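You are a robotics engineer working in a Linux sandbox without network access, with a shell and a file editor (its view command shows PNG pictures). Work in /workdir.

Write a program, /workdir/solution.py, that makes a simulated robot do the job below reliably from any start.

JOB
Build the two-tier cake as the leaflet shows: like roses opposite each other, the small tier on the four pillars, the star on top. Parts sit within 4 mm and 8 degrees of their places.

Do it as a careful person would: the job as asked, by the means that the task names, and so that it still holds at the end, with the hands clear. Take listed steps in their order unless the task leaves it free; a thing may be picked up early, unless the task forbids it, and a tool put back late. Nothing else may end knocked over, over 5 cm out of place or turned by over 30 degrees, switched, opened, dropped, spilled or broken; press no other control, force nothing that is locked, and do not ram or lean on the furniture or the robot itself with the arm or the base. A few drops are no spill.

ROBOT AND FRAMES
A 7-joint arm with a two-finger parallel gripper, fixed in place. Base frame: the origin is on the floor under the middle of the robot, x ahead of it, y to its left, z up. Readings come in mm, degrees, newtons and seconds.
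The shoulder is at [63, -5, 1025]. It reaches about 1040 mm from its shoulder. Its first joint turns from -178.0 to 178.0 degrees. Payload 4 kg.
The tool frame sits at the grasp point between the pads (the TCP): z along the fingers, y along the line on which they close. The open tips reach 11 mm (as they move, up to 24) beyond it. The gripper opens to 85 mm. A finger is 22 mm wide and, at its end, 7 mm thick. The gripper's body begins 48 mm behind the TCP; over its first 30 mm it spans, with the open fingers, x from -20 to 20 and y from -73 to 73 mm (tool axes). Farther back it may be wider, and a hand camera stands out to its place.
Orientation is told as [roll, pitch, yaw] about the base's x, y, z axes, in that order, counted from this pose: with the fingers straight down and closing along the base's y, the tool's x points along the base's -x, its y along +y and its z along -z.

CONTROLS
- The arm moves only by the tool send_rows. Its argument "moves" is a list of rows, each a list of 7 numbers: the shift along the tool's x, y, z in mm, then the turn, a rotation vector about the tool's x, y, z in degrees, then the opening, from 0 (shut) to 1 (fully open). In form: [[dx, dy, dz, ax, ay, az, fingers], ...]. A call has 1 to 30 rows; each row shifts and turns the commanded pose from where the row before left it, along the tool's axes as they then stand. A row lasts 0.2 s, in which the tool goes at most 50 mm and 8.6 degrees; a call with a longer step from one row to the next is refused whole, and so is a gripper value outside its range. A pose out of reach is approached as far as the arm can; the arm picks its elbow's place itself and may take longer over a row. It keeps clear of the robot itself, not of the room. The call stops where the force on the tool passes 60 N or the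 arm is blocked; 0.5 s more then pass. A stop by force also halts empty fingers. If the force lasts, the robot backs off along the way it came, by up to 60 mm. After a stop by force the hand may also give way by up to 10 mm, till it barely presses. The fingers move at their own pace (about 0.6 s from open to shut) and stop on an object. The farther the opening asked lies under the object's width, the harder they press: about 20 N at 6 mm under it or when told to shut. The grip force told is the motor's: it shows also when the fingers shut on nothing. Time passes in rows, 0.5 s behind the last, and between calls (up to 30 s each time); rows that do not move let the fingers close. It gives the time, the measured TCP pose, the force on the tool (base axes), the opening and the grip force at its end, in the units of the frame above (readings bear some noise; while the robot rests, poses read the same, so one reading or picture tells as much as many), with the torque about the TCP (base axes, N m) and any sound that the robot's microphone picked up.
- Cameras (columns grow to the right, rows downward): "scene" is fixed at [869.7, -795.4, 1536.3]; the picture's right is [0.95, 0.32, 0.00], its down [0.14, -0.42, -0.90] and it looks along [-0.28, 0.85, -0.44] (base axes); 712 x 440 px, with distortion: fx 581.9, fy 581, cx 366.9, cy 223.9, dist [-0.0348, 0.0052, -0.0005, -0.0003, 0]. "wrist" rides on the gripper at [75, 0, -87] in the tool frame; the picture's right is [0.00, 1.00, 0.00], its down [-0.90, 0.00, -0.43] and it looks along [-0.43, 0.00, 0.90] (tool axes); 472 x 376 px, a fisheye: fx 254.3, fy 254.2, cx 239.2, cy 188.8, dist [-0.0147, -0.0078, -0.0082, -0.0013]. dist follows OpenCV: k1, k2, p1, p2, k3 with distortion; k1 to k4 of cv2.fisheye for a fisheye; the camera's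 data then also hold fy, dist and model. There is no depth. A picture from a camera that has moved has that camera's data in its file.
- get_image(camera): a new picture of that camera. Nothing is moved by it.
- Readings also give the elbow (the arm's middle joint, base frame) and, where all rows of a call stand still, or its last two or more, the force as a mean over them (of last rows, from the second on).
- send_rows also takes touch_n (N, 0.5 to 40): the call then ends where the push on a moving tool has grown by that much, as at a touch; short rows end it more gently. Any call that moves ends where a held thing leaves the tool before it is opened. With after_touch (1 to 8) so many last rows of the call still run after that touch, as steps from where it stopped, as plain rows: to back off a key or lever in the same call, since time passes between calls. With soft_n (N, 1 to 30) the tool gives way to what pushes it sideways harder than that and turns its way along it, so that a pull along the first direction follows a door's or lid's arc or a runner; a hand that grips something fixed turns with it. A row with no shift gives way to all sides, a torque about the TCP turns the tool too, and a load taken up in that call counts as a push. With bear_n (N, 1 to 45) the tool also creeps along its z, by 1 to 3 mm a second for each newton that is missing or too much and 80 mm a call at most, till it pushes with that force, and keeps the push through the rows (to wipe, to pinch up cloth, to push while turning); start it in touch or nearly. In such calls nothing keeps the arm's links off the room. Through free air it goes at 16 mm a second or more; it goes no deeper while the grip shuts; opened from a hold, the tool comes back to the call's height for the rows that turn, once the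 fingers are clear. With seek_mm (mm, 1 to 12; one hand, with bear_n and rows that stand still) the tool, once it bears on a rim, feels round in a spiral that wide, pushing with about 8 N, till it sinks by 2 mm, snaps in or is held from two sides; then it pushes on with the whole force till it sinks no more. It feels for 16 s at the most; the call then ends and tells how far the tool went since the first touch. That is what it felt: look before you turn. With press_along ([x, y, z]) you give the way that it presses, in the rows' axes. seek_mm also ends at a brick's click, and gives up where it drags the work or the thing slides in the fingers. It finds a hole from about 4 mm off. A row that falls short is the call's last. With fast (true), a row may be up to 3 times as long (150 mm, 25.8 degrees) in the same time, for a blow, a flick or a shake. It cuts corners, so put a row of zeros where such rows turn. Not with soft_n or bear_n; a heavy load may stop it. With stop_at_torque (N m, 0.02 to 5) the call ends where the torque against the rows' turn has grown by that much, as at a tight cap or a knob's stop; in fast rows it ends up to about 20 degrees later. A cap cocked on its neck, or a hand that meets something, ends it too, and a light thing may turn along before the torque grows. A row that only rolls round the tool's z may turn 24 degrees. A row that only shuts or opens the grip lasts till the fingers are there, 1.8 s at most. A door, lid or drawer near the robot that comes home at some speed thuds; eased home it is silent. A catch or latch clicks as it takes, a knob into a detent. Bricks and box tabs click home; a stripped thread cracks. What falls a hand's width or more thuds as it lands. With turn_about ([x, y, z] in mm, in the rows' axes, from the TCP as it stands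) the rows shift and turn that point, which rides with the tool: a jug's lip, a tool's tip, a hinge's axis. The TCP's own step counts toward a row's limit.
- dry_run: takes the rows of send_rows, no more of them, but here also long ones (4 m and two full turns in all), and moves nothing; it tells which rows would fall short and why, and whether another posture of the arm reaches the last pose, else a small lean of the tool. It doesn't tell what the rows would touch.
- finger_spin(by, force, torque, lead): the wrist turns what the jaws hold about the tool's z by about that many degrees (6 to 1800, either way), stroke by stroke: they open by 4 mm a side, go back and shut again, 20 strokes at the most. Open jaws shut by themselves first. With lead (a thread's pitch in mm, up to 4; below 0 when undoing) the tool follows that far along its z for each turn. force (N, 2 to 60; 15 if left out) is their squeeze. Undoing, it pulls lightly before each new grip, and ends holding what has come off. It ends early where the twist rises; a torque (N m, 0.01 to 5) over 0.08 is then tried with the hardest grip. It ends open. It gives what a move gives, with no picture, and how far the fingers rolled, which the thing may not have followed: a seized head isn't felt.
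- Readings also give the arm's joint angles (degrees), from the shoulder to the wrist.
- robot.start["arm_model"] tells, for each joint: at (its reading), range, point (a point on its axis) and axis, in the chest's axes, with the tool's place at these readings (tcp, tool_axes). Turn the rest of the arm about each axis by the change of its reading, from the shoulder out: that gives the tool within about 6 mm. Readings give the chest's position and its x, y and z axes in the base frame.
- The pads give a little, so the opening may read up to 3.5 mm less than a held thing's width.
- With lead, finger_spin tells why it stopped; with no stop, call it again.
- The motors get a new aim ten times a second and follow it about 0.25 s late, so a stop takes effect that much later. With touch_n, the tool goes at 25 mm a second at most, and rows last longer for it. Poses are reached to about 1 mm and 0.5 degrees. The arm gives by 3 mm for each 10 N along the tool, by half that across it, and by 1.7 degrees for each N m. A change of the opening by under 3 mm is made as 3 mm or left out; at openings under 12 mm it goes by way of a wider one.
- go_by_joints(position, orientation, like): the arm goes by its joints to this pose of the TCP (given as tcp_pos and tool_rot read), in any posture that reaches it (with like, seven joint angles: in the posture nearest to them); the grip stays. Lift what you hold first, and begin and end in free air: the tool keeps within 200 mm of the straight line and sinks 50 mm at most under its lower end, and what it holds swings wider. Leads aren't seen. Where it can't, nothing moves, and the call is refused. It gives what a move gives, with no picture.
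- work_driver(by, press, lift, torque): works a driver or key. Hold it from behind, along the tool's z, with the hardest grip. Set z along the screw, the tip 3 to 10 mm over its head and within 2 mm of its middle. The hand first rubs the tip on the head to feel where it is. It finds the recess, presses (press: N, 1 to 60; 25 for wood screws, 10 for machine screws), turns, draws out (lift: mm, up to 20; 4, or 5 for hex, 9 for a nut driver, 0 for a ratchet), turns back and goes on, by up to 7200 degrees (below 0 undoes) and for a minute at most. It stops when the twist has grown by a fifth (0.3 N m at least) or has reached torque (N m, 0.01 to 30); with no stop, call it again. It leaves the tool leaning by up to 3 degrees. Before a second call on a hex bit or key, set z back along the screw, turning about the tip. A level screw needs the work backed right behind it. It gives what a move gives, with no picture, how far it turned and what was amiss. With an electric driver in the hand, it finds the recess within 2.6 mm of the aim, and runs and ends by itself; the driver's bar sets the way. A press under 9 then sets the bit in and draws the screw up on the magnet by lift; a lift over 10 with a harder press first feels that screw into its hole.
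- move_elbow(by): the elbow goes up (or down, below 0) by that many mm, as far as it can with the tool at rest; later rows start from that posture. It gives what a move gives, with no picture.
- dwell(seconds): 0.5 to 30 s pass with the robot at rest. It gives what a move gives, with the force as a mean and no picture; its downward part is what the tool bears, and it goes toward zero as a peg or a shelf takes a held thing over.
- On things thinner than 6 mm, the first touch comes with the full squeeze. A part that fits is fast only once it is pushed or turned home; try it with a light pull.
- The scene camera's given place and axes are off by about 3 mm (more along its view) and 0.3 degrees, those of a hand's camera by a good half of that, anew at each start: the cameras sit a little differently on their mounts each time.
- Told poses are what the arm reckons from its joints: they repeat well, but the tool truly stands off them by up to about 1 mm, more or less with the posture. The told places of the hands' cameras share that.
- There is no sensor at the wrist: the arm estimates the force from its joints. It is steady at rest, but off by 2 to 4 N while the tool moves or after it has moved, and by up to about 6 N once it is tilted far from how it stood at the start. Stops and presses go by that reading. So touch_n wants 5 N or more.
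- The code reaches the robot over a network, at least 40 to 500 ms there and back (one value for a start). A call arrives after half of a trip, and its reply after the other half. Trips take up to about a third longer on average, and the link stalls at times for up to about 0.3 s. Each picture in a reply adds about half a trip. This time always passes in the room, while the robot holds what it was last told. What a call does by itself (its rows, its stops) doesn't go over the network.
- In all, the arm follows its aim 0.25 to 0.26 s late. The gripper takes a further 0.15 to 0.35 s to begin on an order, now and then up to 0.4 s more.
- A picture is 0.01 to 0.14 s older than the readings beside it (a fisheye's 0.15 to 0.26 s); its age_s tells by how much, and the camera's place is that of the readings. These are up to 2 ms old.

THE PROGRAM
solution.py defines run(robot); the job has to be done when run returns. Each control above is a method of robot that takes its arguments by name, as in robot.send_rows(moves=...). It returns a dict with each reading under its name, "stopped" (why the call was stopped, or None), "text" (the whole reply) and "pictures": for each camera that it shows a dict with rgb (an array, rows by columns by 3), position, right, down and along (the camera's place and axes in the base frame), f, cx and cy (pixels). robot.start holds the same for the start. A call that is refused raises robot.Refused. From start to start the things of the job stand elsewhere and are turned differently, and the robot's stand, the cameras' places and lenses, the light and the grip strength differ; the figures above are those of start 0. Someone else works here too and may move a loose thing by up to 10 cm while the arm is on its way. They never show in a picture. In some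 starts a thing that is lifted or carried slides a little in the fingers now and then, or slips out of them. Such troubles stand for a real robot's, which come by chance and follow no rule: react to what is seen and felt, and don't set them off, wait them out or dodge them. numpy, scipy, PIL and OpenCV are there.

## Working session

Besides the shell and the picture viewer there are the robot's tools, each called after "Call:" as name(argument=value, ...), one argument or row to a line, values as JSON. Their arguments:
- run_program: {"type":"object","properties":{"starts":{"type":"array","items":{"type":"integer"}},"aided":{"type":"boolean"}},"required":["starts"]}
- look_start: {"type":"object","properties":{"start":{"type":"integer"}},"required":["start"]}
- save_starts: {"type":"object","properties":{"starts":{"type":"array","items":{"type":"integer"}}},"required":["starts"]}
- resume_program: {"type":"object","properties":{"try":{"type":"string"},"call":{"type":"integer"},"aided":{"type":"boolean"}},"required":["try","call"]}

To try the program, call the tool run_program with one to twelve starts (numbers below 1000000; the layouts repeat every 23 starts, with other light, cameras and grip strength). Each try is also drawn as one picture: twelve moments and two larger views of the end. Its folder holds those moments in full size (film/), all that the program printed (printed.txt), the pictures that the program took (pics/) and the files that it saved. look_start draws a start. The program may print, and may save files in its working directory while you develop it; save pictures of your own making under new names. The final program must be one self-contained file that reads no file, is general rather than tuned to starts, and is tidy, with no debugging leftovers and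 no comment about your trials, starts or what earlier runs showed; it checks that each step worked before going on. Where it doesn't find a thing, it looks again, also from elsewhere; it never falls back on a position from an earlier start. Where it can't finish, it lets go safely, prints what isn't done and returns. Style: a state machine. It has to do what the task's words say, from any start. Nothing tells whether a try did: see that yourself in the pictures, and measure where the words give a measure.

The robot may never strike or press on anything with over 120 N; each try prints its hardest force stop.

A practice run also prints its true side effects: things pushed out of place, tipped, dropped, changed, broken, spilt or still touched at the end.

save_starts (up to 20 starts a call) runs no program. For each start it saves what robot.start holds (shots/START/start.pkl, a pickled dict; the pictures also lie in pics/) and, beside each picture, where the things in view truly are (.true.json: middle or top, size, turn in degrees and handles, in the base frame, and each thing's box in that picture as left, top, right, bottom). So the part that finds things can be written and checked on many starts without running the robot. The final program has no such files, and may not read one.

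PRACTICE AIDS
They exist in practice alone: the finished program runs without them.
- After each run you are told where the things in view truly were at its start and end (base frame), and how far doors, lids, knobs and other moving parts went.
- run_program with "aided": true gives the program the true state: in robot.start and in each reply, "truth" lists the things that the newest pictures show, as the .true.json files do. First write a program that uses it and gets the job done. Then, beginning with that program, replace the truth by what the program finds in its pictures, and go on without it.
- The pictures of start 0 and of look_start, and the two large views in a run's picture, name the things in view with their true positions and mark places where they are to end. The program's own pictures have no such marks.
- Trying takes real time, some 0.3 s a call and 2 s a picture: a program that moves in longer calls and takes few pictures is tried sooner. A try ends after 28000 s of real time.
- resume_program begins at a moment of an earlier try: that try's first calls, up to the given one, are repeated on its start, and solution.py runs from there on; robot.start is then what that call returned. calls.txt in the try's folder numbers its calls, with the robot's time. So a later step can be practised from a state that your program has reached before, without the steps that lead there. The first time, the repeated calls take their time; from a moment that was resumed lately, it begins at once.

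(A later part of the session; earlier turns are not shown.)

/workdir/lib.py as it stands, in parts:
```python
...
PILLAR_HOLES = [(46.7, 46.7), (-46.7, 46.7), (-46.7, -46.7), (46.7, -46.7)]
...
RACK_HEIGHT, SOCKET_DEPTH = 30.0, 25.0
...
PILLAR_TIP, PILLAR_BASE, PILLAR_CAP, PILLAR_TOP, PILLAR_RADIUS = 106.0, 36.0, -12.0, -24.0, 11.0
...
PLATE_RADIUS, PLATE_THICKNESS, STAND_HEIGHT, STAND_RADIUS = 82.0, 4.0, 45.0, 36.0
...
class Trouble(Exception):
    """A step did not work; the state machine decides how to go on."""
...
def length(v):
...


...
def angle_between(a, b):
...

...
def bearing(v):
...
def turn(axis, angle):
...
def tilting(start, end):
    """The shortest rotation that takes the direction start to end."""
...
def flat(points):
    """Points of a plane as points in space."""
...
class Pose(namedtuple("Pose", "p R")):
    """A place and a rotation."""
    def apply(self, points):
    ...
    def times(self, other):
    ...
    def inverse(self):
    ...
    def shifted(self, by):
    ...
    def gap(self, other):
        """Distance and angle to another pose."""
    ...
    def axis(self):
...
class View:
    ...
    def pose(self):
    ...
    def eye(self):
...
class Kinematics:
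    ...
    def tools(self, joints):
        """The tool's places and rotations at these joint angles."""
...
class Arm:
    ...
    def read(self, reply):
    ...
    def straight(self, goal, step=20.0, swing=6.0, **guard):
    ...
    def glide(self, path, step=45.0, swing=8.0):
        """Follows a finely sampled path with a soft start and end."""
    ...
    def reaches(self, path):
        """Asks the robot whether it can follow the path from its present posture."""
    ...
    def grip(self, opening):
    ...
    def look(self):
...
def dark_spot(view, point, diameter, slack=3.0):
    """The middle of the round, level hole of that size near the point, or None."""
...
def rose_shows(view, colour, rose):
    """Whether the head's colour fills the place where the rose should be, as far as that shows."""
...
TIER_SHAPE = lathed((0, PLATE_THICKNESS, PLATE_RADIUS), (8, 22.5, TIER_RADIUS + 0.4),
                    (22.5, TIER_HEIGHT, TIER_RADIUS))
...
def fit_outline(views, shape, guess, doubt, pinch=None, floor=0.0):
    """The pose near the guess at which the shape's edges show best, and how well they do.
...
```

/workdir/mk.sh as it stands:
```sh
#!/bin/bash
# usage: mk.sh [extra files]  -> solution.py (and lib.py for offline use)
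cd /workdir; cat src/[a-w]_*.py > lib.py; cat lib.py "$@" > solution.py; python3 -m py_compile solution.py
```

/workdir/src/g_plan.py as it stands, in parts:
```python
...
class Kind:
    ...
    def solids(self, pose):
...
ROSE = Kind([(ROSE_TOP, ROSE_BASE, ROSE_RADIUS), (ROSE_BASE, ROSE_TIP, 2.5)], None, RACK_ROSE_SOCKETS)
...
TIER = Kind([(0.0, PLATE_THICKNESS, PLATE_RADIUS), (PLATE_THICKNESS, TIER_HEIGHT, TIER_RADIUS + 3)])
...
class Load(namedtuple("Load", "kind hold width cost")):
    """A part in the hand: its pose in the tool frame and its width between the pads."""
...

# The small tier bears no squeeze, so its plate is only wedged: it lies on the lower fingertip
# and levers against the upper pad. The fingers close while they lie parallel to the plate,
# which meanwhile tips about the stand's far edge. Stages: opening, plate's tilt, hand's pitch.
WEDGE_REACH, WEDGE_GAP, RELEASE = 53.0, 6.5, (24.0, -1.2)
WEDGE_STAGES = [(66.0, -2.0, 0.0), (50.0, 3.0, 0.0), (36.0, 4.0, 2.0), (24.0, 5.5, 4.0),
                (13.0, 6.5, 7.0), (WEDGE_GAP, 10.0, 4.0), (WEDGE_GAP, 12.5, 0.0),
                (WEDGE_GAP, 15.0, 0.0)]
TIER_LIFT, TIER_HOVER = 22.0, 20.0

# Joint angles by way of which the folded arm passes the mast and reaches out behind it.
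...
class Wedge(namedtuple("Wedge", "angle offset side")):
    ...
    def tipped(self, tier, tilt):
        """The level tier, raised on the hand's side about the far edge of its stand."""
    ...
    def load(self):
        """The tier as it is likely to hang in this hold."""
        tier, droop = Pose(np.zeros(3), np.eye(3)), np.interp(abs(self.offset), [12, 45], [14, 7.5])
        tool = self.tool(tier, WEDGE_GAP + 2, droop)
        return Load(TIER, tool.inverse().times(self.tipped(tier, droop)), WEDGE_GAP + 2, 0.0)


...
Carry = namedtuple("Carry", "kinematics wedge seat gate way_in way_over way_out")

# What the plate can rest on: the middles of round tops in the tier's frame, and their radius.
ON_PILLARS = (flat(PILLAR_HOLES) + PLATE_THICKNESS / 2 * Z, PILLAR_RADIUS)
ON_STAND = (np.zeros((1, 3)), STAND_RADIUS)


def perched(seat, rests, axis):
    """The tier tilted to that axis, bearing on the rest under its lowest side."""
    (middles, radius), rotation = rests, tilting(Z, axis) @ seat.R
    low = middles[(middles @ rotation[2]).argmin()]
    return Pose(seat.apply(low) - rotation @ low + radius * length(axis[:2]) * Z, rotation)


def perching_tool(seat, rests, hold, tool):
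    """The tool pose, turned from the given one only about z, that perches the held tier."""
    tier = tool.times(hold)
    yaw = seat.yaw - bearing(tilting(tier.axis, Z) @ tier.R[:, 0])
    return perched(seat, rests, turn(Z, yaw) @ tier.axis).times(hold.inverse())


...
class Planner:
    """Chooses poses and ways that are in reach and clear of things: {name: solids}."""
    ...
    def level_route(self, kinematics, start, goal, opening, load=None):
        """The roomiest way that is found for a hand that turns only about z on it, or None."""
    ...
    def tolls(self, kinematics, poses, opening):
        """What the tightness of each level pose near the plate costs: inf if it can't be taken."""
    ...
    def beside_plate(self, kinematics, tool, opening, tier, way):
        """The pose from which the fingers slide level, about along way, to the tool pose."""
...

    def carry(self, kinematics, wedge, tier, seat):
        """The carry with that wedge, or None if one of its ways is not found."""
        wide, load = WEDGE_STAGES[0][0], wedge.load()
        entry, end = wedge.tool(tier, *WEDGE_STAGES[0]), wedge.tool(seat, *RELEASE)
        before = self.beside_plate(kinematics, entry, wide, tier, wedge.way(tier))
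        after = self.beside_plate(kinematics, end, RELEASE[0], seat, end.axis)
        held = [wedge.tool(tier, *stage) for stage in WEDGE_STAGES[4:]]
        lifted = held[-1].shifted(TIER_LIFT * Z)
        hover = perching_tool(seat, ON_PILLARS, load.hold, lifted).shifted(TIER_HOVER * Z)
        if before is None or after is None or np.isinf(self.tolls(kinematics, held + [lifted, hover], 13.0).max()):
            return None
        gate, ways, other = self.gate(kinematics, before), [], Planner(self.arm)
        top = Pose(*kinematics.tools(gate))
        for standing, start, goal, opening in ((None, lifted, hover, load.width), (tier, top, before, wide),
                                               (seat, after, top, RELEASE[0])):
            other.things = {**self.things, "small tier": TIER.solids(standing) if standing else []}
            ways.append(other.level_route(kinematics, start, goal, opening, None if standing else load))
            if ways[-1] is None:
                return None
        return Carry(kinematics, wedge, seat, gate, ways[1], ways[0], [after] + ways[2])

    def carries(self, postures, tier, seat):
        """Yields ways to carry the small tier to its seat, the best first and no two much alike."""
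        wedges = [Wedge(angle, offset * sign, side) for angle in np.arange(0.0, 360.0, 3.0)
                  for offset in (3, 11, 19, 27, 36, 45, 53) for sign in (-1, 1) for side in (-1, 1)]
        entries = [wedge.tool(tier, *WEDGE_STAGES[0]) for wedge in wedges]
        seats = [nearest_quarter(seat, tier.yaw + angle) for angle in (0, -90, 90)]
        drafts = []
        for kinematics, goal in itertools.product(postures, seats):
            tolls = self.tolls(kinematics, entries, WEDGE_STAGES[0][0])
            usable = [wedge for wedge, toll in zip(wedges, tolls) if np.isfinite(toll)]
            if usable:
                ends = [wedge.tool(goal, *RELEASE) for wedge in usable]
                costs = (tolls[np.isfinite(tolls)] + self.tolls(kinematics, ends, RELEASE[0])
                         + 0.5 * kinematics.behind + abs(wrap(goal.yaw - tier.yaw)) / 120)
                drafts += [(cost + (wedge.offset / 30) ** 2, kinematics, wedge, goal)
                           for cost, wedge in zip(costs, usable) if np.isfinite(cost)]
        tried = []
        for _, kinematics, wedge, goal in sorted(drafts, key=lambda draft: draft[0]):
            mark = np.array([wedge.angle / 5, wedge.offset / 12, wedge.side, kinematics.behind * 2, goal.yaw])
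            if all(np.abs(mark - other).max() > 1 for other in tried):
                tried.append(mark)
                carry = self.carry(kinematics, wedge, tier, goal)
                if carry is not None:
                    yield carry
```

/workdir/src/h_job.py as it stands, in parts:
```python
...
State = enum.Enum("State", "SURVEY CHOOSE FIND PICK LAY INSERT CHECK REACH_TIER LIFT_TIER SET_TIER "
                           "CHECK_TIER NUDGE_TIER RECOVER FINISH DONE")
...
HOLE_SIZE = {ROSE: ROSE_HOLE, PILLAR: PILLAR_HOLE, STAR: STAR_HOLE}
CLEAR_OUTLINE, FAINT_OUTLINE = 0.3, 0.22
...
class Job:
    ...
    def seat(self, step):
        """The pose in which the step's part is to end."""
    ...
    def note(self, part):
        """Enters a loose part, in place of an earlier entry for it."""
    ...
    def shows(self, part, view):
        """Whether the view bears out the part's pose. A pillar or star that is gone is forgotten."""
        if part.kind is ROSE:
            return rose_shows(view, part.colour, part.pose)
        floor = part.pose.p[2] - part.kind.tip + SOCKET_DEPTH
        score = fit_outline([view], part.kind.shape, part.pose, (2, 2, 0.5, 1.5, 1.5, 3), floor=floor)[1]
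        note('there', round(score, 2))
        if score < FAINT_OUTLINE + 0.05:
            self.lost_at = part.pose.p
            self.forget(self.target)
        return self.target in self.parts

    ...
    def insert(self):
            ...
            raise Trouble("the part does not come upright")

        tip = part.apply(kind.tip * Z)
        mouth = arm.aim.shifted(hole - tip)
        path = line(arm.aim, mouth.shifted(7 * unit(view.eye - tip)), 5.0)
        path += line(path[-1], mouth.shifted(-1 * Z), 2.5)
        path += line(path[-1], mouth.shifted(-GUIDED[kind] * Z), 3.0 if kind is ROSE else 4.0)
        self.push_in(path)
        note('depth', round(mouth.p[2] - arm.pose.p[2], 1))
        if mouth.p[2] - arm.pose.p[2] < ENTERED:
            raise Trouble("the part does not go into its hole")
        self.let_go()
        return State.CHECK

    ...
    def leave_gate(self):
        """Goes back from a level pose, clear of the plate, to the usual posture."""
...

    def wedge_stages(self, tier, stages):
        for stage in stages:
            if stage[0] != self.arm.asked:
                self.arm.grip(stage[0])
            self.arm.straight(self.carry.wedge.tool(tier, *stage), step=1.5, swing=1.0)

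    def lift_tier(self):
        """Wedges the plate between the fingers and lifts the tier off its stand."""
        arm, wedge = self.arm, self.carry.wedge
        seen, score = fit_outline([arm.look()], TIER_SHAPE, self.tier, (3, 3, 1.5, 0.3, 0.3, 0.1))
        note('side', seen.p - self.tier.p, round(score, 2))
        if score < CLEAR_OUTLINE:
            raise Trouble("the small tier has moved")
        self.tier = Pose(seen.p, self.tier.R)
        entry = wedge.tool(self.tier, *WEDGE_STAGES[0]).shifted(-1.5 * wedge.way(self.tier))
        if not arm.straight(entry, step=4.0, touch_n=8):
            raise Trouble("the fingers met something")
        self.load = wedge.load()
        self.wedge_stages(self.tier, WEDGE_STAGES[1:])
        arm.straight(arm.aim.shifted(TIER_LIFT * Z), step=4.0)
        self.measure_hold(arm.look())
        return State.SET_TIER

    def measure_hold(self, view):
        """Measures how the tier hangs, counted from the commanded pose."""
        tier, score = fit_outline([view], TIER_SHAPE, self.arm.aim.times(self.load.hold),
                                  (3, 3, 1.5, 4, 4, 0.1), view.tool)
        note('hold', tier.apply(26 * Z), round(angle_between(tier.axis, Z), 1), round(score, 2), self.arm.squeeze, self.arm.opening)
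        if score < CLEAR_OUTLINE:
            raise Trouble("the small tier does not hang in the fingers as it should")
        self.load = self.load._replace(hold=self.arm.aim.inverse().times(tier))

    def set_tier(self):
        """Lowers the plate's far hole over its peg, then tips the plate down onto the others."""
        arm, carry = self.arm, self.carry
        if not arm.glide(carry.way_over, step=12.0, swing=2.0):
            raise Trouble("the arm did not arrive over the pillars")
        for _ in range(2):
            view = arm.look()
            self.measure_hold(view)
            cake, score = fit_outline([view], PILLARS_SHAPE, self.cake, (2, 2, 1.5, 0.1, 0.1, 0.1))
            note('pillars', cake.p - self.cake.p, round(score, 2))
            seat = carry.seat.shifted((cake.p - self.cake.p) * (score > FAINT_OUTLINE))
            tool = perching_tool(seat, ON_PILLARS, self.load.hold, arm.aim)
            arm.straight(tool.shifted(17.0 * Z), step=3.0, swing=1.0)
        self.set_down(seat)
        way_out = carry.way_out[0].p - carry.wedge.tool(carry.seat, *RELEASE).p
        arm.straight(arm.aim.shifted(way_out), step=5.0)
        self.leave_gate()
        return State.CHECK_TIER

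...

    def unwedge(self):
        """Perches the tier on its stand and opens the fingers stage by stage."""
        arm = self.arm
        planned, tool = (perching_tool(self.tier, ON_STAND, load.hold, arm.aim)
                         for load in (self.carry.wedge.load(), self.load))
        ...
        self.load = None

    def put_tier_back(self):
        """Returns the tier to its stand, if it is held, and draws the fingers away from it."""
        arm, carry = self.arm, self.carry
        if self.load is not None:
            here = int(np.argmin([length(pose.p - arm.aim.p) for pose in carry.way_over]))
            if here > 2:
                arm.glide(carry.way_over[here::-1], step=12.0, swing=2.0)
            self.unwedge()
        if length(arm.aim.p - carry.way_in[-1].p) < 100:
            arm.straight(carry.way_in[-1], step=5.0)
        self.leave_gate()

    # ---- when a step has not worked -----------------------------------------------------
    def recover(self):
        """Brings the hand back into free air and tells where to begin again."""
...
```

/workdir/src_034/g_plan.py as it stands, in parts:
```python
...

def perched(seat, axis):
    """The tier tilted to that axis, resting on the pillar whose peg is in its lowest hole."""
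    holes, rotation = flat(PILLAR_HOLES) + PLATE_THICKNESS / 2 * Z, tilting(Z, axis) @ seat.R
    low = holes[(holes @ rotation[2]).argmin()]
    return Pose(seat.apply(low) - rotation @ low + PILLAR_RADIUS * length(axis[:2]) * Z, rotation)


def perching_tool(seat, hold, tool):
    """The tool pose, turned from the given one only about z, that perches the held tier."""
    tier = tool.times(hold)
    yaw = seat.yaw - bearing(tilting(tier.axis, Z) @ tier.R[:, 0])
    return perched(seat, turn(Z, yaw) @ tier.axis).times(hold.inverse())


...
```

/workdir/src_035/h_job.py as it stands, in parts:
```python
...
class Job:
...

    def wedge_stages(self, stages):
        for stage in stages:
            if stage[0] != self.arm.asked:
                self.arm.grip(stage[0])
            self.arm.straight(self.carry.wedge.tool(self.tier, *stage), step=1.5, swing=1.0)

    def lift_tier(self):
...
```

```bash
cd /workdir && grep -h "Wedge(" runs/042_start*/notes.txt | head -30; for r in runs/042_start*; do echo $r; grep -h "hold \[.*\] [0-9]\|      side\|      seat \|pillars \[" $r/notes.txt | grep -v "/" | cut -c1-100; done
```

```text
      Wedge(angle=np.float64(324.0), offset=-19, side=1) False -41
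      Wedge(angle=np.float64(339.0), offset=53, side=1) False -38
      Wedge(angle=np.float64(228.0), offset=-27, side=1) True -48
      Wedge(angle=np.float64(228.0), offset=-27, side=-1) True -48
      Wedge(angle=np.float64(330.0), offset=-11, side=1) False -42
      Wedge(angle=np.float64(318.0), offset=-27, side=1) False -58
      Wedge(angle=np.float64(237.0), offset=-19, side=1) True -49
      Wedge(angle=np.float64(330.0), offset=-19, side=1) False -47
      Wedge(angle=np.float64(222.0), offset=-36, side=1) True -39
runs/042_start0
      side [ 3.   0.1 -0.2] 0.56
      hold [258.1 512.3 959.7] 6.0 0.52 13.6 5.5
      hold [ 470.1  382.3 1048.7] 6.0 0.51 13.0 5.5
      pillars [ 3.2  0.3 -0.2] 0.38
      hold [ 473.8  377.7 1031.7] 6.1 0.48 13.0 5.5
      pillars [ 2.9 -0.3  0. ] 0.36
      seat [0.6 0.6 0.1] 0.3 0.52
runs/042_start12
runs/042_start13
      side [-0.1 -0.6  1. ] 0.53
      hold [189.  508.4 966.4] 1.0 0.6 16.0 3.6
      hold [ 385.2  332.9 1041.6] 1.6 0.54 16.3 3.6
      pillars [0.  2.4 0.5] 0.36
      hold [ 383.4  332.6 1025. ] 1.7 0.55 16.5 3.6
      pillars [0.5 1.4 0.2] 0.41
      seat [ 0.4  1.5 -0.2] 0.7 0.51
runs/042_start14
      side [-0.2  0.1  0.8] 0.59
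      hold [159.3 472.  951.2] 14.6 0.55 9.4 8.4
      hold [ 350.6  335.8 1035.4] 14.8 0.55 9.1 8.4
      pillars [0.7 0.2 0.5] 0.35
      hold [ 351.5  335.9 1040.5] 14.6 0.57 9.7 8.4
      pillars [0.9 0.3 0.3] 0.32
      seat [ 0.8  1.7 -0.2] 0.3 0.53
runs/042_start16
      side [ 1.5  0.5 -0.3] 0.55
      hold [217.2 482.3 934.8] 24.1 0.42 8.7 9.7
      hold [ 440.2  344.3 1031.4] 21.2 0.38 12.7 6.4
      pillars [ 1.5  0.1 -0.8] 0.39
      hold [ 443.2  348.6 1034.2] 30.7 0.46 17.2 7.7
      pillars [ 1.4  0.5 -0.8] 0.39
      seat [-3.7  0.2  4.5] 7.5 0.45
      seat [ 0.5  1.2 -0.6] 3.5 0.46
      seat [0.1 1.1 0.2] 3.5 0.47
      seat [ 0.3  1.2 -0. ] 3.5 0.45
      seat [-0.7 -1.  -1.1] 0.3 0.46
runs/042_start21
runs/042_start22
      side [0.3 0.6 0.5] 0.58
      hold [254.5 512.5 950.1] 14.9 0.6 10.1 8.8
      hold [ 463.2  367.7 1034.4] 15.9 0.52 10.2 9.2
      pillars [0.6 0.9 0.2] 0.4
      hold [ 464.7  368.1 1042. ] 15.9 0.52 10.3 9.2
      pillars [ 0.4  0.6 -0.3] 0.39
      seat [-0.6  1.5  0.1] 0.7 0.55
runs/042_start3
      side [ 0.9 -0.7  0.3] 0.57
      hold [159.8 542.1 950.9] 14.0 0.55 8.7 9.2
      hold [ 335.7  370.1 1038.9] 14.2 0.56 8.6 9.2
      pillars [-0.9  0.3 -0.3] 0.34
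      hold [ 336.2  369.7 1040.5] 14.3 0.56 9.1 9.2
      pillars [-0.9  0.  -0.5] 0.32
      seat [ 0.3  1.1 -0. ] 0.3 0.52
runs/042_start4
      side [0.3 0.8 0.4] 0.56
      hold [218.7 407.5 948.9] 15.0 0.55 10.1 9.2
      hold [ 457.4  274.8 1036.2] 15.4 0.53 10.0 9.2
      pillars [ 0.1  0.7 -0.4] 0.38
      hold [ 457.5  275.1 1041.3] 15.4 0.52 9.2 9.2
      pillars [-0.   0.2 -0.2] 0.37
      seat [-1.9 -0.2  0.3] 0.2 0.5
runs/042_start5
      side [ 2.2 -1.  -0.4] 0.52
      hold [124.1 506.8 949.3] 15.0 0.52 9.0 9.6
      hold [ 323.6  354.9 1028.8] 15.7 0.49 9.1 9.6
      pillars [ 0.4 -1.  -0.5] 0.36
      hold [ 325.5  354.4 1041.3] 15.6 0.46 9.6 9.6
      pillars [ 1.  -1.4 -0.7] 0.39
      seat [1.  1.7 1.3] 1.4 0.49
```

```bash
cd /workdir && for r in runs/042_start{3,4,5,13,14,16,22,0,21}; do echo "== $r"; grep -n -B3 -A4 "has moved\|not where" $r/notes.txt | grep "find\|moved\|not where\|lay" | cut -c1-120; done; sed -n 100,128p runs/042_start12/notes.txt
```

```text
== runs/042_start3
5-back pink rose/lay c48 v14-14 cpu1 t78.6 
7-back pink rose/find c53 v14-17 cpu0 t89.8 
8:      back pink rose: the part is not where it was
11-back pink rose/find c65 v18-25 cpu1 t113.3 [ 166.1 -103.5   13.3] tilt 90
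== runs/042_start4
3-back pink rose/find c33 v11-14 cpu0 t58.1 [110.9 223.   13.3] tilt 91
4:      back pink rose: the part is not where it was
7-back pink rose/find c45 v15-18 cpu0 t70.9 [  6.4 173.6  13.3] tilt 89
8:      back pink rose: the part is not where it was
11-back pink rose/find c57 v19-22 cpu0 t84.1 [  6.6 174.1  13.3] tilt 91
46-front pink rose/find c178 v45-48 cpu0 t288.3 [111.1 223.1  13.3] tilt 89
48:      front pink rose: the part has moved
51-front pink rose/find c194 v50-53 cpu0 t311.0 [113.  276.3  13.3] tilt 87
52:      front pink rose: the part is not where it was
55-front pink rose/find c206 v54-57 cpu0 t323.5 [112.9 276.7  13.3] tilt 90
== runs/042_start5
== runs/042_start13
21-left yellow rose/find c107 v24-27 cpu1 t199.8 [56.8 82.6 13.3] tilt 89
23:      left yellow rose: the part has moved
26-left yellow rose/find c124 v29-32 cpu1 t223.0 [ 87.4 170.3  10.9] tilt 179
27:      left yellow rose: the part is not where it was
30-left yellow rose/find c136 v33-36 cpu0 t234.6 [ 86.4 170.4  12.2] tilt 179
== runs/042_start14
16-left yellow rose/find c81 v21-24 cpu0 t156.9 
17:      left yellow rose: the part is not where it was
20-left yellow rose/find c93 v25-32 cpu1 t188.1 [-89.9 158.2  13.3] tilt 91
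== runs/042_start16
== runs/042_start22
5-back pink rose/lay c51 v15-15 cpu0 t84.3 
7-back pink rose/find c56 v15-18 cpu0 t94.7 [-11.6 106.8  13.3] tilt 91
8:      back pink rose: the part is not where it was
11-back pink rose/find c68 v19-22 cpu0 t108.4 [-11.6 106.4  13.3] tilt 89
24-left yellow rose/find c116 v29-32 cpu1 t189.3 [  83.5 -110.1   13.3] tilt 77
25:      left yellow rose: the part is not where it was
28-left yellow rose/find c128 v33-36 cpu1 t202.7 [  84.3 -110.1   13.4] tilt 75
41-right yellow rose/find c176 v43-46 cpu0 t285.5 
42:      right yellow rose: the part is not where it was
45-right yellow rose/find c188 v47-54 cpu1 t310.9 [  21.5 -118.9   13.3] tilt 91
== runs/042_start0
77:      left yellow rose: the part has moved
80-left yellow rose/find c315 v79-82 cpu0 t463.9 [-335.6   71.1   94.1] tilt 133
81:      left yellow rose: the part is not where it was
84-left yellow rose/find c327 v83-86 cpu0 t474.1 [-335.6   71.3   94.1] tilt 135
== runs/042_start21
      there 0.3
back right pillar/pick c353 v78-79 cpu1 t581.5 hold [0. 0. 0.] ax [0.21, 0.0, 0.98] w 20.5
      tilt 6.8 hole [-0.4  0.6  0. ]
      tilt 0.5 hole [-0.5  0.5  0. ]
         call 368 stopped in row 10: the force on the tool changed by as much as was ask [] [0.0, 0.3, 0.7]
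      pushed 12 [0.  0.3 0.7] -2.3
         call 369 stopped in row 6: the force on the tool changed by as much as was aske [] [-0.3, -0.8, 3.1]
      pushed 8 [-0.3 -0.8  3.1] -2.3
      depth 18.1
back right pillar/insert c361 v79-81 cpu0 t597.4 
      score 0.32
      seated [-0.6  0.4  0.5]
back right pillar/check c370 v81-82 cpu0 t599.6 
front left pillar/choose c372 v82-82 cpu0 t599.6 
front left pillar/find c372 v82-82 cpu0 t601.4 [ 60.  -0. 111.] tilt 0
      there 0.25
front left pillar/pick c373 v82-83 cpu1 t607.1 
      front left pillar: the part has moved
front left pillar/recover c377 v83-84 cpu0 t608.7 
front left pillar/choose c379 v84-84 cpu0 t608.7 
front left pillar/find c379 v84-88 cpu0 t622.0 [112.   0. 111.] tilt 0
      there 0.35
         call 397 stopped in row 6: the force on the tool changed by as much as was aske [] [-0.2, -1.4, 1.5]
front left pillar/pick c392 v88-89 cpu0 t632.0 
      front left pillar: the fingers met something
front left pillar/recover c397 v89-90 cpu0 t636.8 
front left pillar/choose c401 v90-90 cpu0 t636.8 
front left pillar/find c401 v90-90 cpu0 t638.7 [112.   0. 111.] tilt 0
      there 0.21
```

```bash
cd /workdir && grep -l "left the fingers\|leaves the tool\|held thing" runs/*/notes.txt runs/*/printed.txt 2>/dev/null; grep -h "left the fingers\|held thing" runs/*/printed.txt | cut -c1-150 | sort | uniq -c; echo; for r in runs/03[3-5]_* runs/042*; do echo -n "$r: "; grep -c "/insert" $r/notes.txt; done | tr '\n' ' '; grep -h "stopped\|thud" runs/*/printed.txt | sed 's/call [0-9]* //; s/row [0-9]*//; s/\[-\?[0-9].*//' | sort | uniq -c | sort -rn | head -20
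```

```text
runs/011_start9/notes.txt
runs/034_start13/notes.txt
runs/035_start1/notes.txt
runs/035_start13/notes.txt
runs/035_start17/notes.txt
runs/042_start16/notes.txt
runs/043_start0/notes.txt
runs/043_start13/notes.txt
runs/011_start9/printed.txt
runs/034_start13/printed.txt
runs/035_start1/printed.txt
runs/035_start13/printed.txt
runs/035_start17/printed.txt
runs/042_start16/printed.txt
runs/043_start0/printed.txt
runs/043_start13/printed.txt
      1    call 100 stopped in row 12: the held thing left the tool; the commanded pose is [] [0.3, 0.4, -0.4]
      1    call 119 stopped in row 6: the held thing left the tool; the commanded pose is  [] [-1.0, 0.6, 4.9]
      1    call 143 stopped in row 24: the held thing left the tool; the commanded pose is [] [-2.3, 1.3, -3.0]
      1    call 150 stopped in row 7: the held thing left the tool; the commanded pose is  [] [0.6, 0.5, 0.4]
      1    call 314 stopped in row 7: the held thing left the tool; the commanded pose is  [] [1.9, 3.3, -5.0]
      1    call 362 stopped in row 8: the held thing left the tool; the commanded pose is  ['stops so far: 1, the hardest at 60 N'] [-2.1, -0.6, -3.6]
      1    call 74 stopped in row 22: the held thing left the tool; the commanded pose is [] [-2.0, 0.9, 0.5]
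      1    call 80 stopped in row 1: the held thing left the tool; the commanded pose is  [] [-4.3, -1.9, -2.3]
      1 back pink rose: the arm did not arrive (stopped in row 12: the held thing left the tool; the commanded pose is now the measured one)
      1 back pink rose: the arm did not arrive (stopped in row 22: the held thing left the tool; the commanded pose is now the measured one)
      1 back pink rose: the part has left the fingers
      1 right yellow rose: the arm did not arrive (stopped in row 6: the held thing left the tool; the commanded pose is now the measured one)
      1 right yellow rose: the part has left the fingers

runs/033_start0: 5 runs/033_start11: 5 runs/034_start1: 1 runs/034_start10: 1 runs/034_start11: 1 runs/034_start12: 0 runs/034_start13: 1 runs/034_start2: 12 runs/034_start3: 0 runs/034_start4: 2 runs/034_start5: 2 runs/034_start6: 2 runs/034_start7: 2 runs/034_start8: 1 runs/035_start1: 10 runs/035_start12: 4 runs/035_start13: 11 runs/035_start15: 11 runs/035_start17: 9 runs/035_start3: 10 runs/035_start6: 9 runs/035_start7: 18 runs/042_start0: 12 runs/042_start12: 6 runs/042_start13: 9 runs/042_start14: 9 runs/042_start16: 10 runs/042_start21: 2 runs/042_start22: 9 runs/042_start3: 9 runs/042_start4: 9 runs/042_start5: 9      34    stopped in : the force on the tool changed by as much as was ask [] 
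     25    stopped None ["joints allow a turn about the tool's z of: 
     21    stopped in : the force on the tool changed by as much as was aske [] 
      7    stopped None ['mean force: 
      5     ['heard: thud'] 
      4    stopped in : the held thing left the tool; the commanded pose is  [] 
      4    stopped in : the arm was blocked (hand on something outside); the [] 
      3    stopped in : the held thing left the tool; the commanded pose is [] 
      2 back pink rose: the arm did not arrive (stopped in : the held thing left the tool; the commanded pose is now the measured one)
      1 {'stopped': None, 'text': 'taken', 'taken': ''}
      1 right yellow rose: the arm did not arrive (stopped in : the held thing left the tool; the commanded pose is now the measured one)
      1 ['stopped', 'text', 'time_s', 'tcp_pos', 'tool_rot', 'ft_force', 'ft_torque', 'grip_width', 'grip_force', 'joint angles', 'elbow', "joints allow a turn about the tool's z of", 'chest position', 'chest axes', 'stops so far', 'truth', 'pictures', 'arm_model']
      1 ['stopped', 'text', 'time_s', 'tcp_pos', 'tool_rot', 'ft_force', 'ft_torque', 'grip_width', 'grip_force', 'joint angles', 'elbow', "joints allow a turn about the tool's z of", 'chest position', 'chest axes', 'stops so far', 'stopped in ', 'pictures', 'arm_model']
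      1 ['stopped', 'text', 'time_s', 'tcp_pos', 'tool_rot', 'ft_force', 'ft_torque', 'grip_width', 'grip_force', 'joint angles', 'elbow', "joints allow a turn about the tool's z of", 'chest position', 'chest axes', 'stops so far', 'pictures', 'arm_model']
      1    stopped stopped in : the force on the tool changed by as much as was asked; the commanded pose now lies on the row's line, as far along as the tool got ["stopped in row 6: the force on the tool changed by as much as was asked; the commanded pose now lies on the row's line, as far along as the tool got"] 
      1    stopped in : the held thing left the tool; the commanded pose is  ['stops so far: 1, the hardest at 60 N'] 
      1    stopped in : the force on the tool passed its limit at 96 N (the  [] 
      1    stopped in : the force on the tool passed its limit at 95 N (the [] 
      1    stopped in : the force on the tool passed its limit at 94 N (the [] 
      1    stopped in : the force on the tool passed its limit at 90 N (the [] 
```

```bash
cd /workdir && for r in 011_start9 034_start13 035_start1 035_start13 035_start17; do echo "== $r"; grep -n -B4 -A6 "held thing left\|left the fingers" runs/$r/notes.txt | cut -c1-130 | head -16; done
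```

```text
== 011_start9
14-back pink rose/recover c82 v25-25 cpu0 t99.8 
15-back pink rose/choose c82 v25-25 cpu0 t99.8 
16-back pink rose/find c82 v25-27 cpu0 t107.7 [134.2 172.5  15.7] tilt 85
17-back pink rose/pick c89 v27-30 cpu2 t120.2 hold [ 0.  0. 20.] ax [-1.0, 0.0, 0.0] w 25.2
18:         call 100 stopped in row 12: the held thing left the tool; the commanded pose is [] [0.3, 0.4, -0.4]
19-back pink rose/lay c98 v30-30 cpu0 t123.2 hold [ 0.  0. 20.] ax [-1.0, 0.0, 0.0] w 0.0
20:      back pink rose: the arm did not arrive (stopped in row 12: the held thing left the tool; the commanded pose is now the me
21-back pink rose/recover c100 v30-30 cpu0 t123.2 hold [ 0.  0. 20.] ax [-1.0, 0.0, 0.0] w 0.0
22-      Not done: back pink rose, left yellow rose, right yellow rose, front pink rose, back left pillar, back right pillar, fron
23-back pink rose/finish c100 v30-30 cpu0 t123.2 hold [ 0.  0. 20.] ax [-1.0, 0.0, 0.0] w 0.0
== 034_start13
2-/survey c0 v0-10 cpu3 t50.4 
3-back pink rose/choose c34 v10-10 cpu0 t50.4 
4-back pink rose/find c34 v10-13 cpu1 t60.8 [-84.9  38.9  13.3] tilt 91
5-back pink rose/pick c44 v13-14 cpu3 t78.1 
6:      back pink rose: the part has left the fingers
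7-back pink rose/recover c51 v14-15 cpu0 t82.9 
8-back pink rose/choose c55 v15-15 cpu0 t82.9 
9-back pink rose/find c55 v15-18 cpu1 t94.5 [-35.2 150.8  13.3] tilt 89
10-back pink rose/pick c65 v18-19 cpu3 t108.1 hold [ 0.  0. 17.] ax [-1.0, 0.0, 0.0] w 26.0
11-back pink rose/lay c72 v19-19 cpu0 t118.1 
12-back pink rose/choose c77 v19-19 cpu0 t118.1 
== 035_start1
21-left yellow rose/check c98 v25-26 cpu0 t154.6 
22-right yellow rose/choose c100 v26-26 cpu0 t154.6 
23-right yellow rose/find c100 v26-29 cpu1 t170.4 [25.7 47.6 13.3] tilt 91
24-right yellow rose/pick c110 v29-30 cpu6 t186.6 hold [28.  0. 22.] ax [-1.0, 0.0, 0.0] w 5.3
25:         call 119 stopped in row 6: the held thing left the tool; the commanded pose is  [] [-1.0, 0.6, 4.9]
26-right yellow rose/lay c117 v30-30 cpu0 t188.4 hold [28.  0. 22.] ax [-1.0, 0.0, 0.0] w 0.0
27:      right yellow rose: the arm did not arrive (stopped in row 6: the held thing left the tool; the commanded pose is now the 
28-right yellow rose/recover c119 v30-31 cpu0 t189.5 
29-right yellow rose/choose c121 v31-31 cpu0 t189.5 
30-right yellow rose/find c121 v31-38 cpu1 t214.7 [40.6 97.6 13.3] tilt 90
31:         call 150 stopped in row 7: the held thing left the tool; the commanded pose is  [] [0.6, 0.5, 0.4]
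32-right yellow rose/pick c143 v38-39 cpu9 t236.7 hold [28.  0. 19.] ax [-1.0, 0.0, 0.0] w 0.0
33:      right yellow rose: the part has left the fingers
34-right yellow rose/recover c150 v39-40 cpu0 t241.2 
35-right yellow rose/choose c154 v40-40 cpu0 t241.2 
36-right yellow rose/find c154 v40-47 cpu1 t269.1 [ 31.9 123.9  13.6] tilt 135
== 035_start13
298-      hold [ 385.8  336.5 1037. ] 11.7 0.57 9.9 8.1
299-      pillars [ 0.2 -1.   0.3] 0.35
300-         call 360  ['stops so far: 1, the hardest at 60 N'] [-1.6, 0.1, -6.4]
301-         call 361  ['stops so far: 1, the hardest at 60 N'] [-2.1, 0.7, -4.2]
302:         call 362 stopped in row 8: the held thing left the tool; the commanded pose is  ['stops so far: 1, the hardest at 60 
303-         call 363  ['stops so far: 1, the hardest at 60 N'] [-2.6, -0.8, -3.2]
304-         call 364  ['stops so far: 1, the hardest at 60 N'] [-2.0, 0.1, -3.2]
305-         call 365  ['stops so far: 1, the hardest at 60 N'] [-2.5, -0.4, -3.0]
306-         call 366  ['stops so far: 1, the hardest at 60 N'] [-3.3, -0.2, -0.4]
307-         call 368  ['stops so far: 1, the hardest at 60 N'] [-3.2, 0.1, -1.5]
308-         call 369  ['stops so far: 1, the hardest at 60 N'] [-2.0, 1.7, -2.5]
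== 035_start17
5-back pink rose/lay c50 v15-15 cpu0 t83.2 
6-back pink rose/choose c55 v15-15 cpu0 t83.2 
7-back pink rose/find c55 v15-18 cpu1 t94.5 [-111.6  128.8   13.3] tilt 90
8-back pink rose/pick c65 v18-19 cpu4 t109.6 hold [ 0.  0. 20.] ax [0.97, -0.0, 0.26] w 25.5
9:         call 74 stopped in row 22: the held thing left the tool; the commanded pose is [] [-2.0, 0.9, 0.5]
10-back pink rose/lay c72 v19-19 cpu0 t114.8 hold [ 0.  0. 20.] ax [0.97, -0.0, 0.26] w 0.0
11:      back pink rose: the arm did not arrive (stopped in row 22: the held thing left the tool; the commanded pose is now the me
12-back pink rose/recover c74 v19-20 cpu0 t115.8 
13-back pink rose/choose c76 v20-20 cpu0 t115.8 
14-back pink rose/find c76 v20-27 cpu1 t137.4 [ 56.8 170.4  13.3] tilt 74
15-back pink rose/pick c98 v27-28 cpu1 t148.9 hold [-3.  0. 19.] ax [0.34, -0.0, 0.94] w 25.2
16-      tilt 2.7 hole [0.3 0.2 0. ]
17-      depth 19.4
```

```bash
cd /workdir && cp -r src src_042 && python3 - <<'EOF'
import re
def sub(path, old, new):
    s = open(path).read()
    assert s.count(old) == 1, (path, old, s.count(old))
    open(path, 'w').write(s.replace(old, new))
g = 'src/g_plan.py'; h = 'src/h_job.py'
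sub(g, '''# The small tier bears no squeeze, so its plate is only wedged: it lies on the lower fingertip
# and levers against the upper pad. The fingers close while they lie parallel to the plate,
# which meanwhile tips about the stand's far edge. Stages: opening, plate's tilt, hand's pitch.
WEDGE_REACH, WEDGE_GAP, RELEASE = 53.0, 6.5, (24.0, -1.2)
WEDGE_STAGES = [(66.0, -2.0, 0.0), (50.0, 3.0, 0.0), (36.0, 4.0, 2.0), (24.0, 5.5, 4.0),
                (13.0, 6.5, 7.0), (WEDGE_GAP, 10.0, 4.0), (WEDGE_GAP, 12.5, 0.0),
                (WEDGE_GAP, 15.0, 0.0)]
TIER_LIFT, TIER_HOVER = 22.0, 20.0
''', '''# The small tier bears little squeeze, so its plate is only wedged: it lies on the lower
# fingertip and levers against the upper pad. While the fingers close in, the lower one tips the
# plate about the stand's far edge. Stages: opening, plate's tilt, hand's pitch.
WEDGE_STAGES = [(66.0, -2.0, 0.0), (50.0, 3.0, 0.0), (36.0, 4.0, 2.0), (24.0, 5.5, 4.0),
                (13.0, 6.5, 7.0), (13.0, 10.0, 3.0)]
WEDGE_REACH, WEDGE_GAP, WEDGE_TILT, RELEASE = 53.0, 7.5, 13.0, (24.0, -1.2)
TIER_LIFT, TIER_HOVER = 25.0, 22.0
MOST_SQUEEZE, MOST_DROOP = 14.0, 20.0
''')
sub(g, '''        tier, droop = Pose(np.zeros(3), np.eye(3)), np.interp(abs(self.offset), [12, 45], [14, 7.5])
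        tool = self.tool(tier, WEDGE_GAP + 2, droop)
        return Load(TIER, tool.inverse().times(self.tipped(tier, droop)), WEDGE_GAP + 2, 0.0)
''', '''        tier, droop = Pose(np.zeros(3), np.eye(3)), np.interp(abs(self.offset), [12, 45], [13, 9])
        tool = self.tool(tier, WEDGE_GAP, droop)
        return Load(TIER, tool.inverse().times(self.tipped(tier, droop)), WEDGE_GAP, 0.0)
''')
sub(g, '''# What the plate can rest on: the middles of round tops in the tier's frame, and their radius.
ON_PILLARS = (flat(PILLAR_HOLES) + PLATE_THICKNESS / 2 * Z, PILLAR_RADIUS)
ON_STAND = (np.zeros((1, 3)), STAND_RADIUS)


def perched(seat, rests, axis):
    """The tier tilted to that axis, bearing on the rest under its lowest side."""
    (middles, radius), rotation = rests, tilting(Z, axis) @ seat.R
    low = middles[(middles @ rotation[2]).argmin()]
    return Pose(seat.apply(low) - rotation @ low + radius * length(axis[:2]) * Z, rotation)


def perching_tool(seat, rests, hold, tool):
    """The tool pose, turned from the given one only about z, that perches the held tier."""
    tier = tool.times(hold)
    yaw = seat.yaw - bearing(tilting(tier.axis, Z) @ tier.R[:, 0])
    return perched(seat, rests, turn(Z, yaw) @ tier.axis).times(hold.inverse())
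''', '''def perched(seat, axis):
    """The tier tilted to that axis, with its lowest hole on its pillar's peg."""
    holes, rotation = flat(PILLAR_HOLES) + PLATE_THICKNESS / 2 * Z, tilting(Z, axis) @ seat.R
    low = holes[(holes @ rotation[2]).argmin()]
    return Pose(seat.apply(low) - rotation @ low + PILLAR_RADIUS * length(axis[:2]) * Z, rotation)


def perching_tool(seat, hold, tool):
    """The tool pose, turned from the given one only about z, that perches the held tier."""
    tier = tool.times(hold)
    yaw = seat.yaw - bearing(tilting(tier.axis, Z) @ tier.R[:, 0])
    return perched(seat, turn(Z, yaw) @ tier.axis).times(hold.inverse())
''')
sub(g, '''    def carry(self, kinematics, wedge, tier, seat):
''', '''    def with_tier(self, tier):
        """A planner for the room with the small tier standing there, or in the hand (None)."""
        other = Planner(self.arm)
        other.things = {**self.things, "small tier": TIER.solids(tier) if tier else []}
        return other

    def way_over(self, kinematics, start, seat, load):
        """The way of the held tier to over its seat, or None."""
        hover = perching_tool(seat, load.hold, start).shifted(TIER_HOVER * Z)
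        if np.isinf(self.tolls(kinematics, [start, hover], load.width).max()):
            return None
        return self.with_tier(None).level_route(kinematics, start, hover, load.width, load)

    def carry(self, kinematics, wedge, tier, seat):
''')
s = open(g).read()
a = s.index('        wide, load = WEDGE_STAGES[0][0], wedge.load()'); b = s.index('    def carries(self')
s = s[:a] + '''        wide = WEDGE_STAGES[0][0]
        entry, end = wedge.tool(tier, *WEDGE_STAGES[0]), wedge.tool(seat, *RELEASE)
        before = self.beside_plate(kinematics, entry, wide, tier, wedge.way(tier))
        after = self.beside_plate(kinematics, end, RELEASE[0], seat, end.axis)
        held = [wedge.tool(tier, *stage) for stage in WEDGE_STAGES[4:] + [(WEDGE_GAP, WEDGE_TILT)]]
        if before is None or after is None or np.isinf(self.tolls(kinematics, held, 13.0).max()):
            return None
        gate = self.gate(kinematics, before)
        top = Pose(*kinematics.tools(gate))
        over = self.way_over(kinematics, held[-1].shifted(TIER_LIFT * Z), seat, wedge.load())
        way_in = over and self.with_tier(tier).level_route(kinematics, top, before, wide)
        way_out = way_in and self.with_tier(seat).level_route(kinematics, after, top, RELEASE[0])
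        return way_out and Carry(kinematics, wedge, seat, gate, way_in, over, [after] + way_out)

''' + s[b:]
open(g, 'w').write(s)

s = open(h).read()
a = s.index('    def lift_tier(self):'); b = s.index('    def measure_hold(self, view):')
s = s[:a] + '''    def wedge_plate(self):
        """Closes the fingers on the tipped plate, at more tilt if they press too little or much."""
        self.wedge_stages(WEDGE_STAGES[1:])
        for tilt in WEDGE_TILT + np.array([0.0, 1.5, 3.0]):
            self.wedge_stages([(WEDGE_STAGES[-1][0], tilt), (WEDGE_GAP, tilt)])
            note('closed', tilt, self.arm.opening, self.arm.squeeze)
            if MOST_SQUEEZE / 2 < self.arm.squeeze < MOST_SQUEEZE - 1.5:
                return
        raise Trouble(f"the fingers press the plate with {self.arm.squeeze} N")

    def lift_tier(self):
        """Wedges the plate between the fingers and lifts the tier off its stand."""
        arm, carry = self.arm, self.carry
        seen, score = fit_outline([arm.look()], TIER_SHAPE, self.tier, (3, 3, 1.5, 0.3, 0.3, 0.1))
        note('side', seen.p - self.tier.p, round(score, 2))
        if score < max(0.46 - 0.05 * self.troubles, CLEAR_OUTLINE) or length(seen.p - self.tier.p) > 6:
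            raise Trouble("the small tier has moved")
        self.tier = Pose(seen.p, self.tier.R)
        entry = carry.wedge.tool(self.tier, *WEDGE_STAGES[0]).shifted(-1.5 * carry.wedge.way(self.tier))
        if not arm.straight(entry, step=4.0, touch_n=8) and arm.pose.gap(entry)[0] > 2:
            raise Trouble("the fingers met something")
        self.load = carry.wedge.load()
        self.wedge_plate()
        arm.straight(arm.aim.shifted(TIER_LIFT * Z), step=4.0)
        if arm.squeeze > MOST_SQUEEZE:
            raise Trouble(f"the fingers press the plate with {arm.squeeze} N")
        expected = self.droop()
        self.measure_hold(arm.look())
        if self.droop() > MOST_DROOP + self.troubles:
            raise Trouble("the small tier hangs too steeply")
        if self.droop() > expected + 3:
            way = self.planner.way_over(carry.kinematics, arm.aim, carry.seat, self.load)
            if way is not None and arm.reaches(way):
                self.carry = carry._replace(way_over=way)
            elif self.droop() > expected + 7:
                raise Trouble("there is no way for the small tier as it hangs")
        return State.SET_TIER

    def droop(self):
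        return angle_between(self.arm.aim.times(self.load.hold).axis, Z)

''' + s[b:]
a = s.index('    def unwedge(self):'); b = s.index('    # ---- when a step has not worked')
s = s[:a] + '''    def put_tier_back(self):
        """Returns the tier to its stand, if it is held, and draws the fingers away from it."""
        arm, carry = self.arm, self.carry
        if self.load is not None:
            here = int(np.argmin([length(pose.p - arm.aim.p) for pose in carry.way_over]))
            if here > 2:
                arm.glide(carry.way_over[here::-1], step=12.0, swing=2.0)
            self.wedge_stages([(arm.asked, 9.0)] + WEDGE_STAGES[-2::-1])
            self.load = None
        if length(arm.aim.p - carry.way_in[-1].p) < 100:
            arm.straight(carry.way_in[-1], step=5.0)
        self.leave_gate()

''' + s[b:]
open(h, 'w').write(s)
sub(h, '''    def wedge_stages(self, tier, stages):
        for stage in stages:
            if stage[0] != self.arm.asked:
                self.arm.grip(stage[0])
            self.arm.straight(self.carry.wedge.tool(tier, *stage), step=1.5, swing=1.0)
''', '''    def wedge_stages(self, stages):
        for stage in stages:
            if stage[0] != self.arm.asked:
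                self.arm.grip(stage[0])
            self.arm.straight(self.carry.wedge.tool(self.tier, *stage), step=1.5, swing=1.0)
''')
s = open(h).read()
s = s.replace('seat, ON_PILLARS, ', 'seat, ')
open(h, 'w').write(s)
sub(h, '''        """Whether the view bears out the part's pose. A pillar or star that is gone is forgotten."""
        if part.kind is ROSE:
            return rose_shows(view, part.colour, part.pose)
        floor = part.pose.p[2] - part.kind.tip + SOCKET_DEPTH
        score = fit_outline([view], part.kind.shape, part.pose, (2, 2, 0.5, 1.5, 1.5, 3), floor=floor)[1]
        note('there', round(score, 2))
        if score < FAINT_OUTLINE + 0.05:
''', '''        """Whether the view bears out the part's pose. A pillar or star that is gone is forgotten."""
        if part.kind is ROSE:
            return rose_shows(view, part.colour, part.pose)
        socket = part.pose.apply((part.kind.tip - SOCKET_DEPTH) * Z)
        score = fit_outline([view], part.kind.shape, part.pose, (2, 2, 0.5, 1.5, 1.5, 3), floor=socket[2])[1]
        note('there', round(score, 2), dark_spot(view, socket, HOLE_SIZE[part.kind]))
        if score < CLEAR_OUTLINE and dark_spot(view, socket, HOLE_SIZE[part.kind]) is not None:
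''')
sub(h, '''        note('depth', round(mouth.p[2] - arm.pose.p[2], 1))
''', '''        note('depth', round(mouth.p[2] - arm.pose.p[2], 1))
        if kind is ROSE:
            arm.look()
''')
EOF
grep -n "ON_PILLARS\|ON_STAND\|unwedge" src/*.py; ./mk.sh dev/hooks.py dev/run.py; cat t16.py; sed -n 278,288p src/h_job.py
```

```text
from t5 import *
for s in map(int,sys.argv[1:]) if len(sys.argv)>1 else range(23):
    P,B,cake,tier=tier_world(s); st=load(s); t0=time.time()
    P.things['stand']=[Cylinder(tier.p,Z,STAND_RADIUS+4,-STAND_HEIGHT,0)]
    c=next(P.carries([Kinematics(st,90,0,b) for b in (False,True)],tier,cake.shifted(48*Z)),None)
    if not c: print(s,'NONE'); continue
    K=c.kinematics; w=c.wedge; e=w.tool(tier,*WEDGE_STAGES[0]); end=w.tool(c.seat,*RELEASE)
    m=lambda r:'%.1f'%K.margins(*stacked(r)).min()
    print('%2d %s %d/%d s%d turn %d in'%(s,'BEH' if K.behind else 'fro',*w,wrap(c.seat.yaw-tier.yaw)),e.local(c.way_in[-1].p).round(),'out',end.local(c.way_out[0].p).round(),m(c.way_in),m(c.way_over),m(c.way_out),'gaps',P.gaps([e],66,ignored=['small tier','counter','stand']),P.gaps([end],24),'t %.0f'%(time.time()-t0),flush=True)
        arm.grip(load.opening)
        self.planner.travel(grasp.shifted(-APPROACH * grasp.axis))
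        if not self.shows(part, arm.look()):
            raise Trouble("the part has moved")
        if not arm.straight(grasp, step=5.0, touch_n=8) and arm.pose.gap(grasp)[0] > 3:
            raise Trouble("the fingers met something")
        for asked in (max(load.width - 7, 0), 0):
            arm.grip(asked)
            if not max(asked + 1.5, 0.58 * load.width) < arm.opening < 1.42 * load.width:
                raise Trouble(f"the fingers shut to {arm.opening} mm")
        self.load, self.attempts = load.squared(), 0
```

```bash
cd /workdir && (timeout 560 python3 t16.py 0 1 2 3 4 5 6 7 8 9 10 11 > /tmp/a.txt 2>&1 & timeout 560 python3 t16.py 12 13 14 15 16 17 18 19 20 21 22 > /tmp/b.txt 2>&1; wait); cat /tmp/a.txt /tmp/b.txt
```

```text
 0 fro 324/-19 s1 turn 4 in [ -5.   0. -35.] out [  0.   0. -35.] 12.4 8.9 27.4 gaps [15.] [7.5] t 18
 1 BEH 237/-19 s1 turn 0 in [ -5.   0. -35.] out [  0.   0. -35.] 11.6 9.4 12.6 gaps [33.] [10.9] t 14
 2 fro 318/-27 s1 turn -5 in [-11.   0. -33.] out [ -0.   0. -40.] 4.0 3.9 18.8 gaps [12.3] [8.5] t 18
 3 BEH 237/-19 s1 turn -4 in [ -5.   0. -35.] out [ -0.   0. -35.] 12.4 7.1 9.7 gaps [33.] [10.9] t 14
 4 fro 330/-19 s1 turn -2 in [ -5.   0. -35.] out [  0.   0. -35.] 10.7 6.5 26.1 gaps [18.6] [9.9] t 11
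 5 BEH 222/-36 s1 turn 6 in [-17.   0. -31.] out [  0.   0. -40.] 10.6 7.9 12.6 gaps [26.3] [10.1] t 11
 6 fro 318/-27 s1 turn 4 in [-11.   0. -33.] out [  0.   0. -40.] 6.2 4.9 22.2 gaps [8.6] [8.5] t 16
 7 fro 342/53 s1 turn 7 in [  2.   0. -45.] out [ 38.   0. -14.] 5.7 5.0 24.1 gaps [20.7] [1.6] t 11
 8 fro 339/53 s1 turn 0 in [ 18.   0. -36.] out [ 17.   0. -36.] 5.4 5.3 21.5 gaps [8.3] [3.3] t 13
 9 BEH 234/-19 s1 turn -6 in [ -5.   0. -35.] out [ -0.   0. -35.] 12.0 3.3 8.9 gaps [29.3] [7.5] t 20
10 fro 330/-11 s1 turn 1 in [-17.   0. -36.] out [ -0.   0. -35.] 4.3 4.5 25.7 gaps [20.4] [6.4] t 14
11 BEH 228/-27 s-1 turn 2 in [ 11.   0. -33.] out [  0.   0. -40.] 12.3 7.6 8.4 gaps [27.1] [8.5] t 14
12 fro 327/-19 s1 turn 1 in [ -5.   0. -35.] out [  0.   0. -35.] 16.4 12.1 31.3 gaps [15.4] [10.9] t 18
13 fro 339/53 s1 turn 7 in [  2.   0. -45.] out [ 17.   0. -36.] 5.2 5.9 25.7 gaps [13.8] [3.3] t 13
14 BEH 228/-27 s1 turn -3 in [-11.   0. -33.] out [ -0.   0. -40.] 12.4 9.4 12.3 gaps [27.1] [8.5] t 12
15 BEH 225/36 s1 turn 13 in [  2.   0. -40.] out [ 15.   0. -32.] 4.9 3.1 6.8 gaps [24.] [10.1] t 13
16 fro 330/-11 s1 turn 3 in [  0.   0. -35.] out [  0.   0. -35.] 9.8 6.9 25.0 gaps [14.] [6.4] t 11
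17 fro 279/11 s-1 turn 85 in [-52.   0. -19.] out [ 42.   0. -35.] 2.6 1.3 6.9 gaps [21.7] [6.1] t 34
18 fro 339/53 s1 turn 1 in [  2.   0. -45.] out [ 17.   0. -36.] 9.5 9.4 23.5 gaps [33.] [3.3] t 35
19 BEH 222/27 s1 turn 3 in [ 11.   0. -33.] out [  0.   0. -40.] 7.7 9.3 13.2 gaps [24.] [-6.9] t 11
20 BEH 231/-27 s1 turn 3 in [-11.   0. -33.] out [ -0.   0. -40.] 12.5 8.9 11.7 gaps [29.6] [10.5] t 12
21 fro 327/-19 s1 turn -3 in [ -5.   0. -35.] out [ -0.   0. -35.] 16.4 10.1 31.3 gaps [18.4] [10.9] t 15
22 fro 318/-27 s1 turn -13 in [-11.   0. -33.] out [  0.   0. -40.] 6.4 4.9 20.9 gaps [13.9] [8.5] t 14
```

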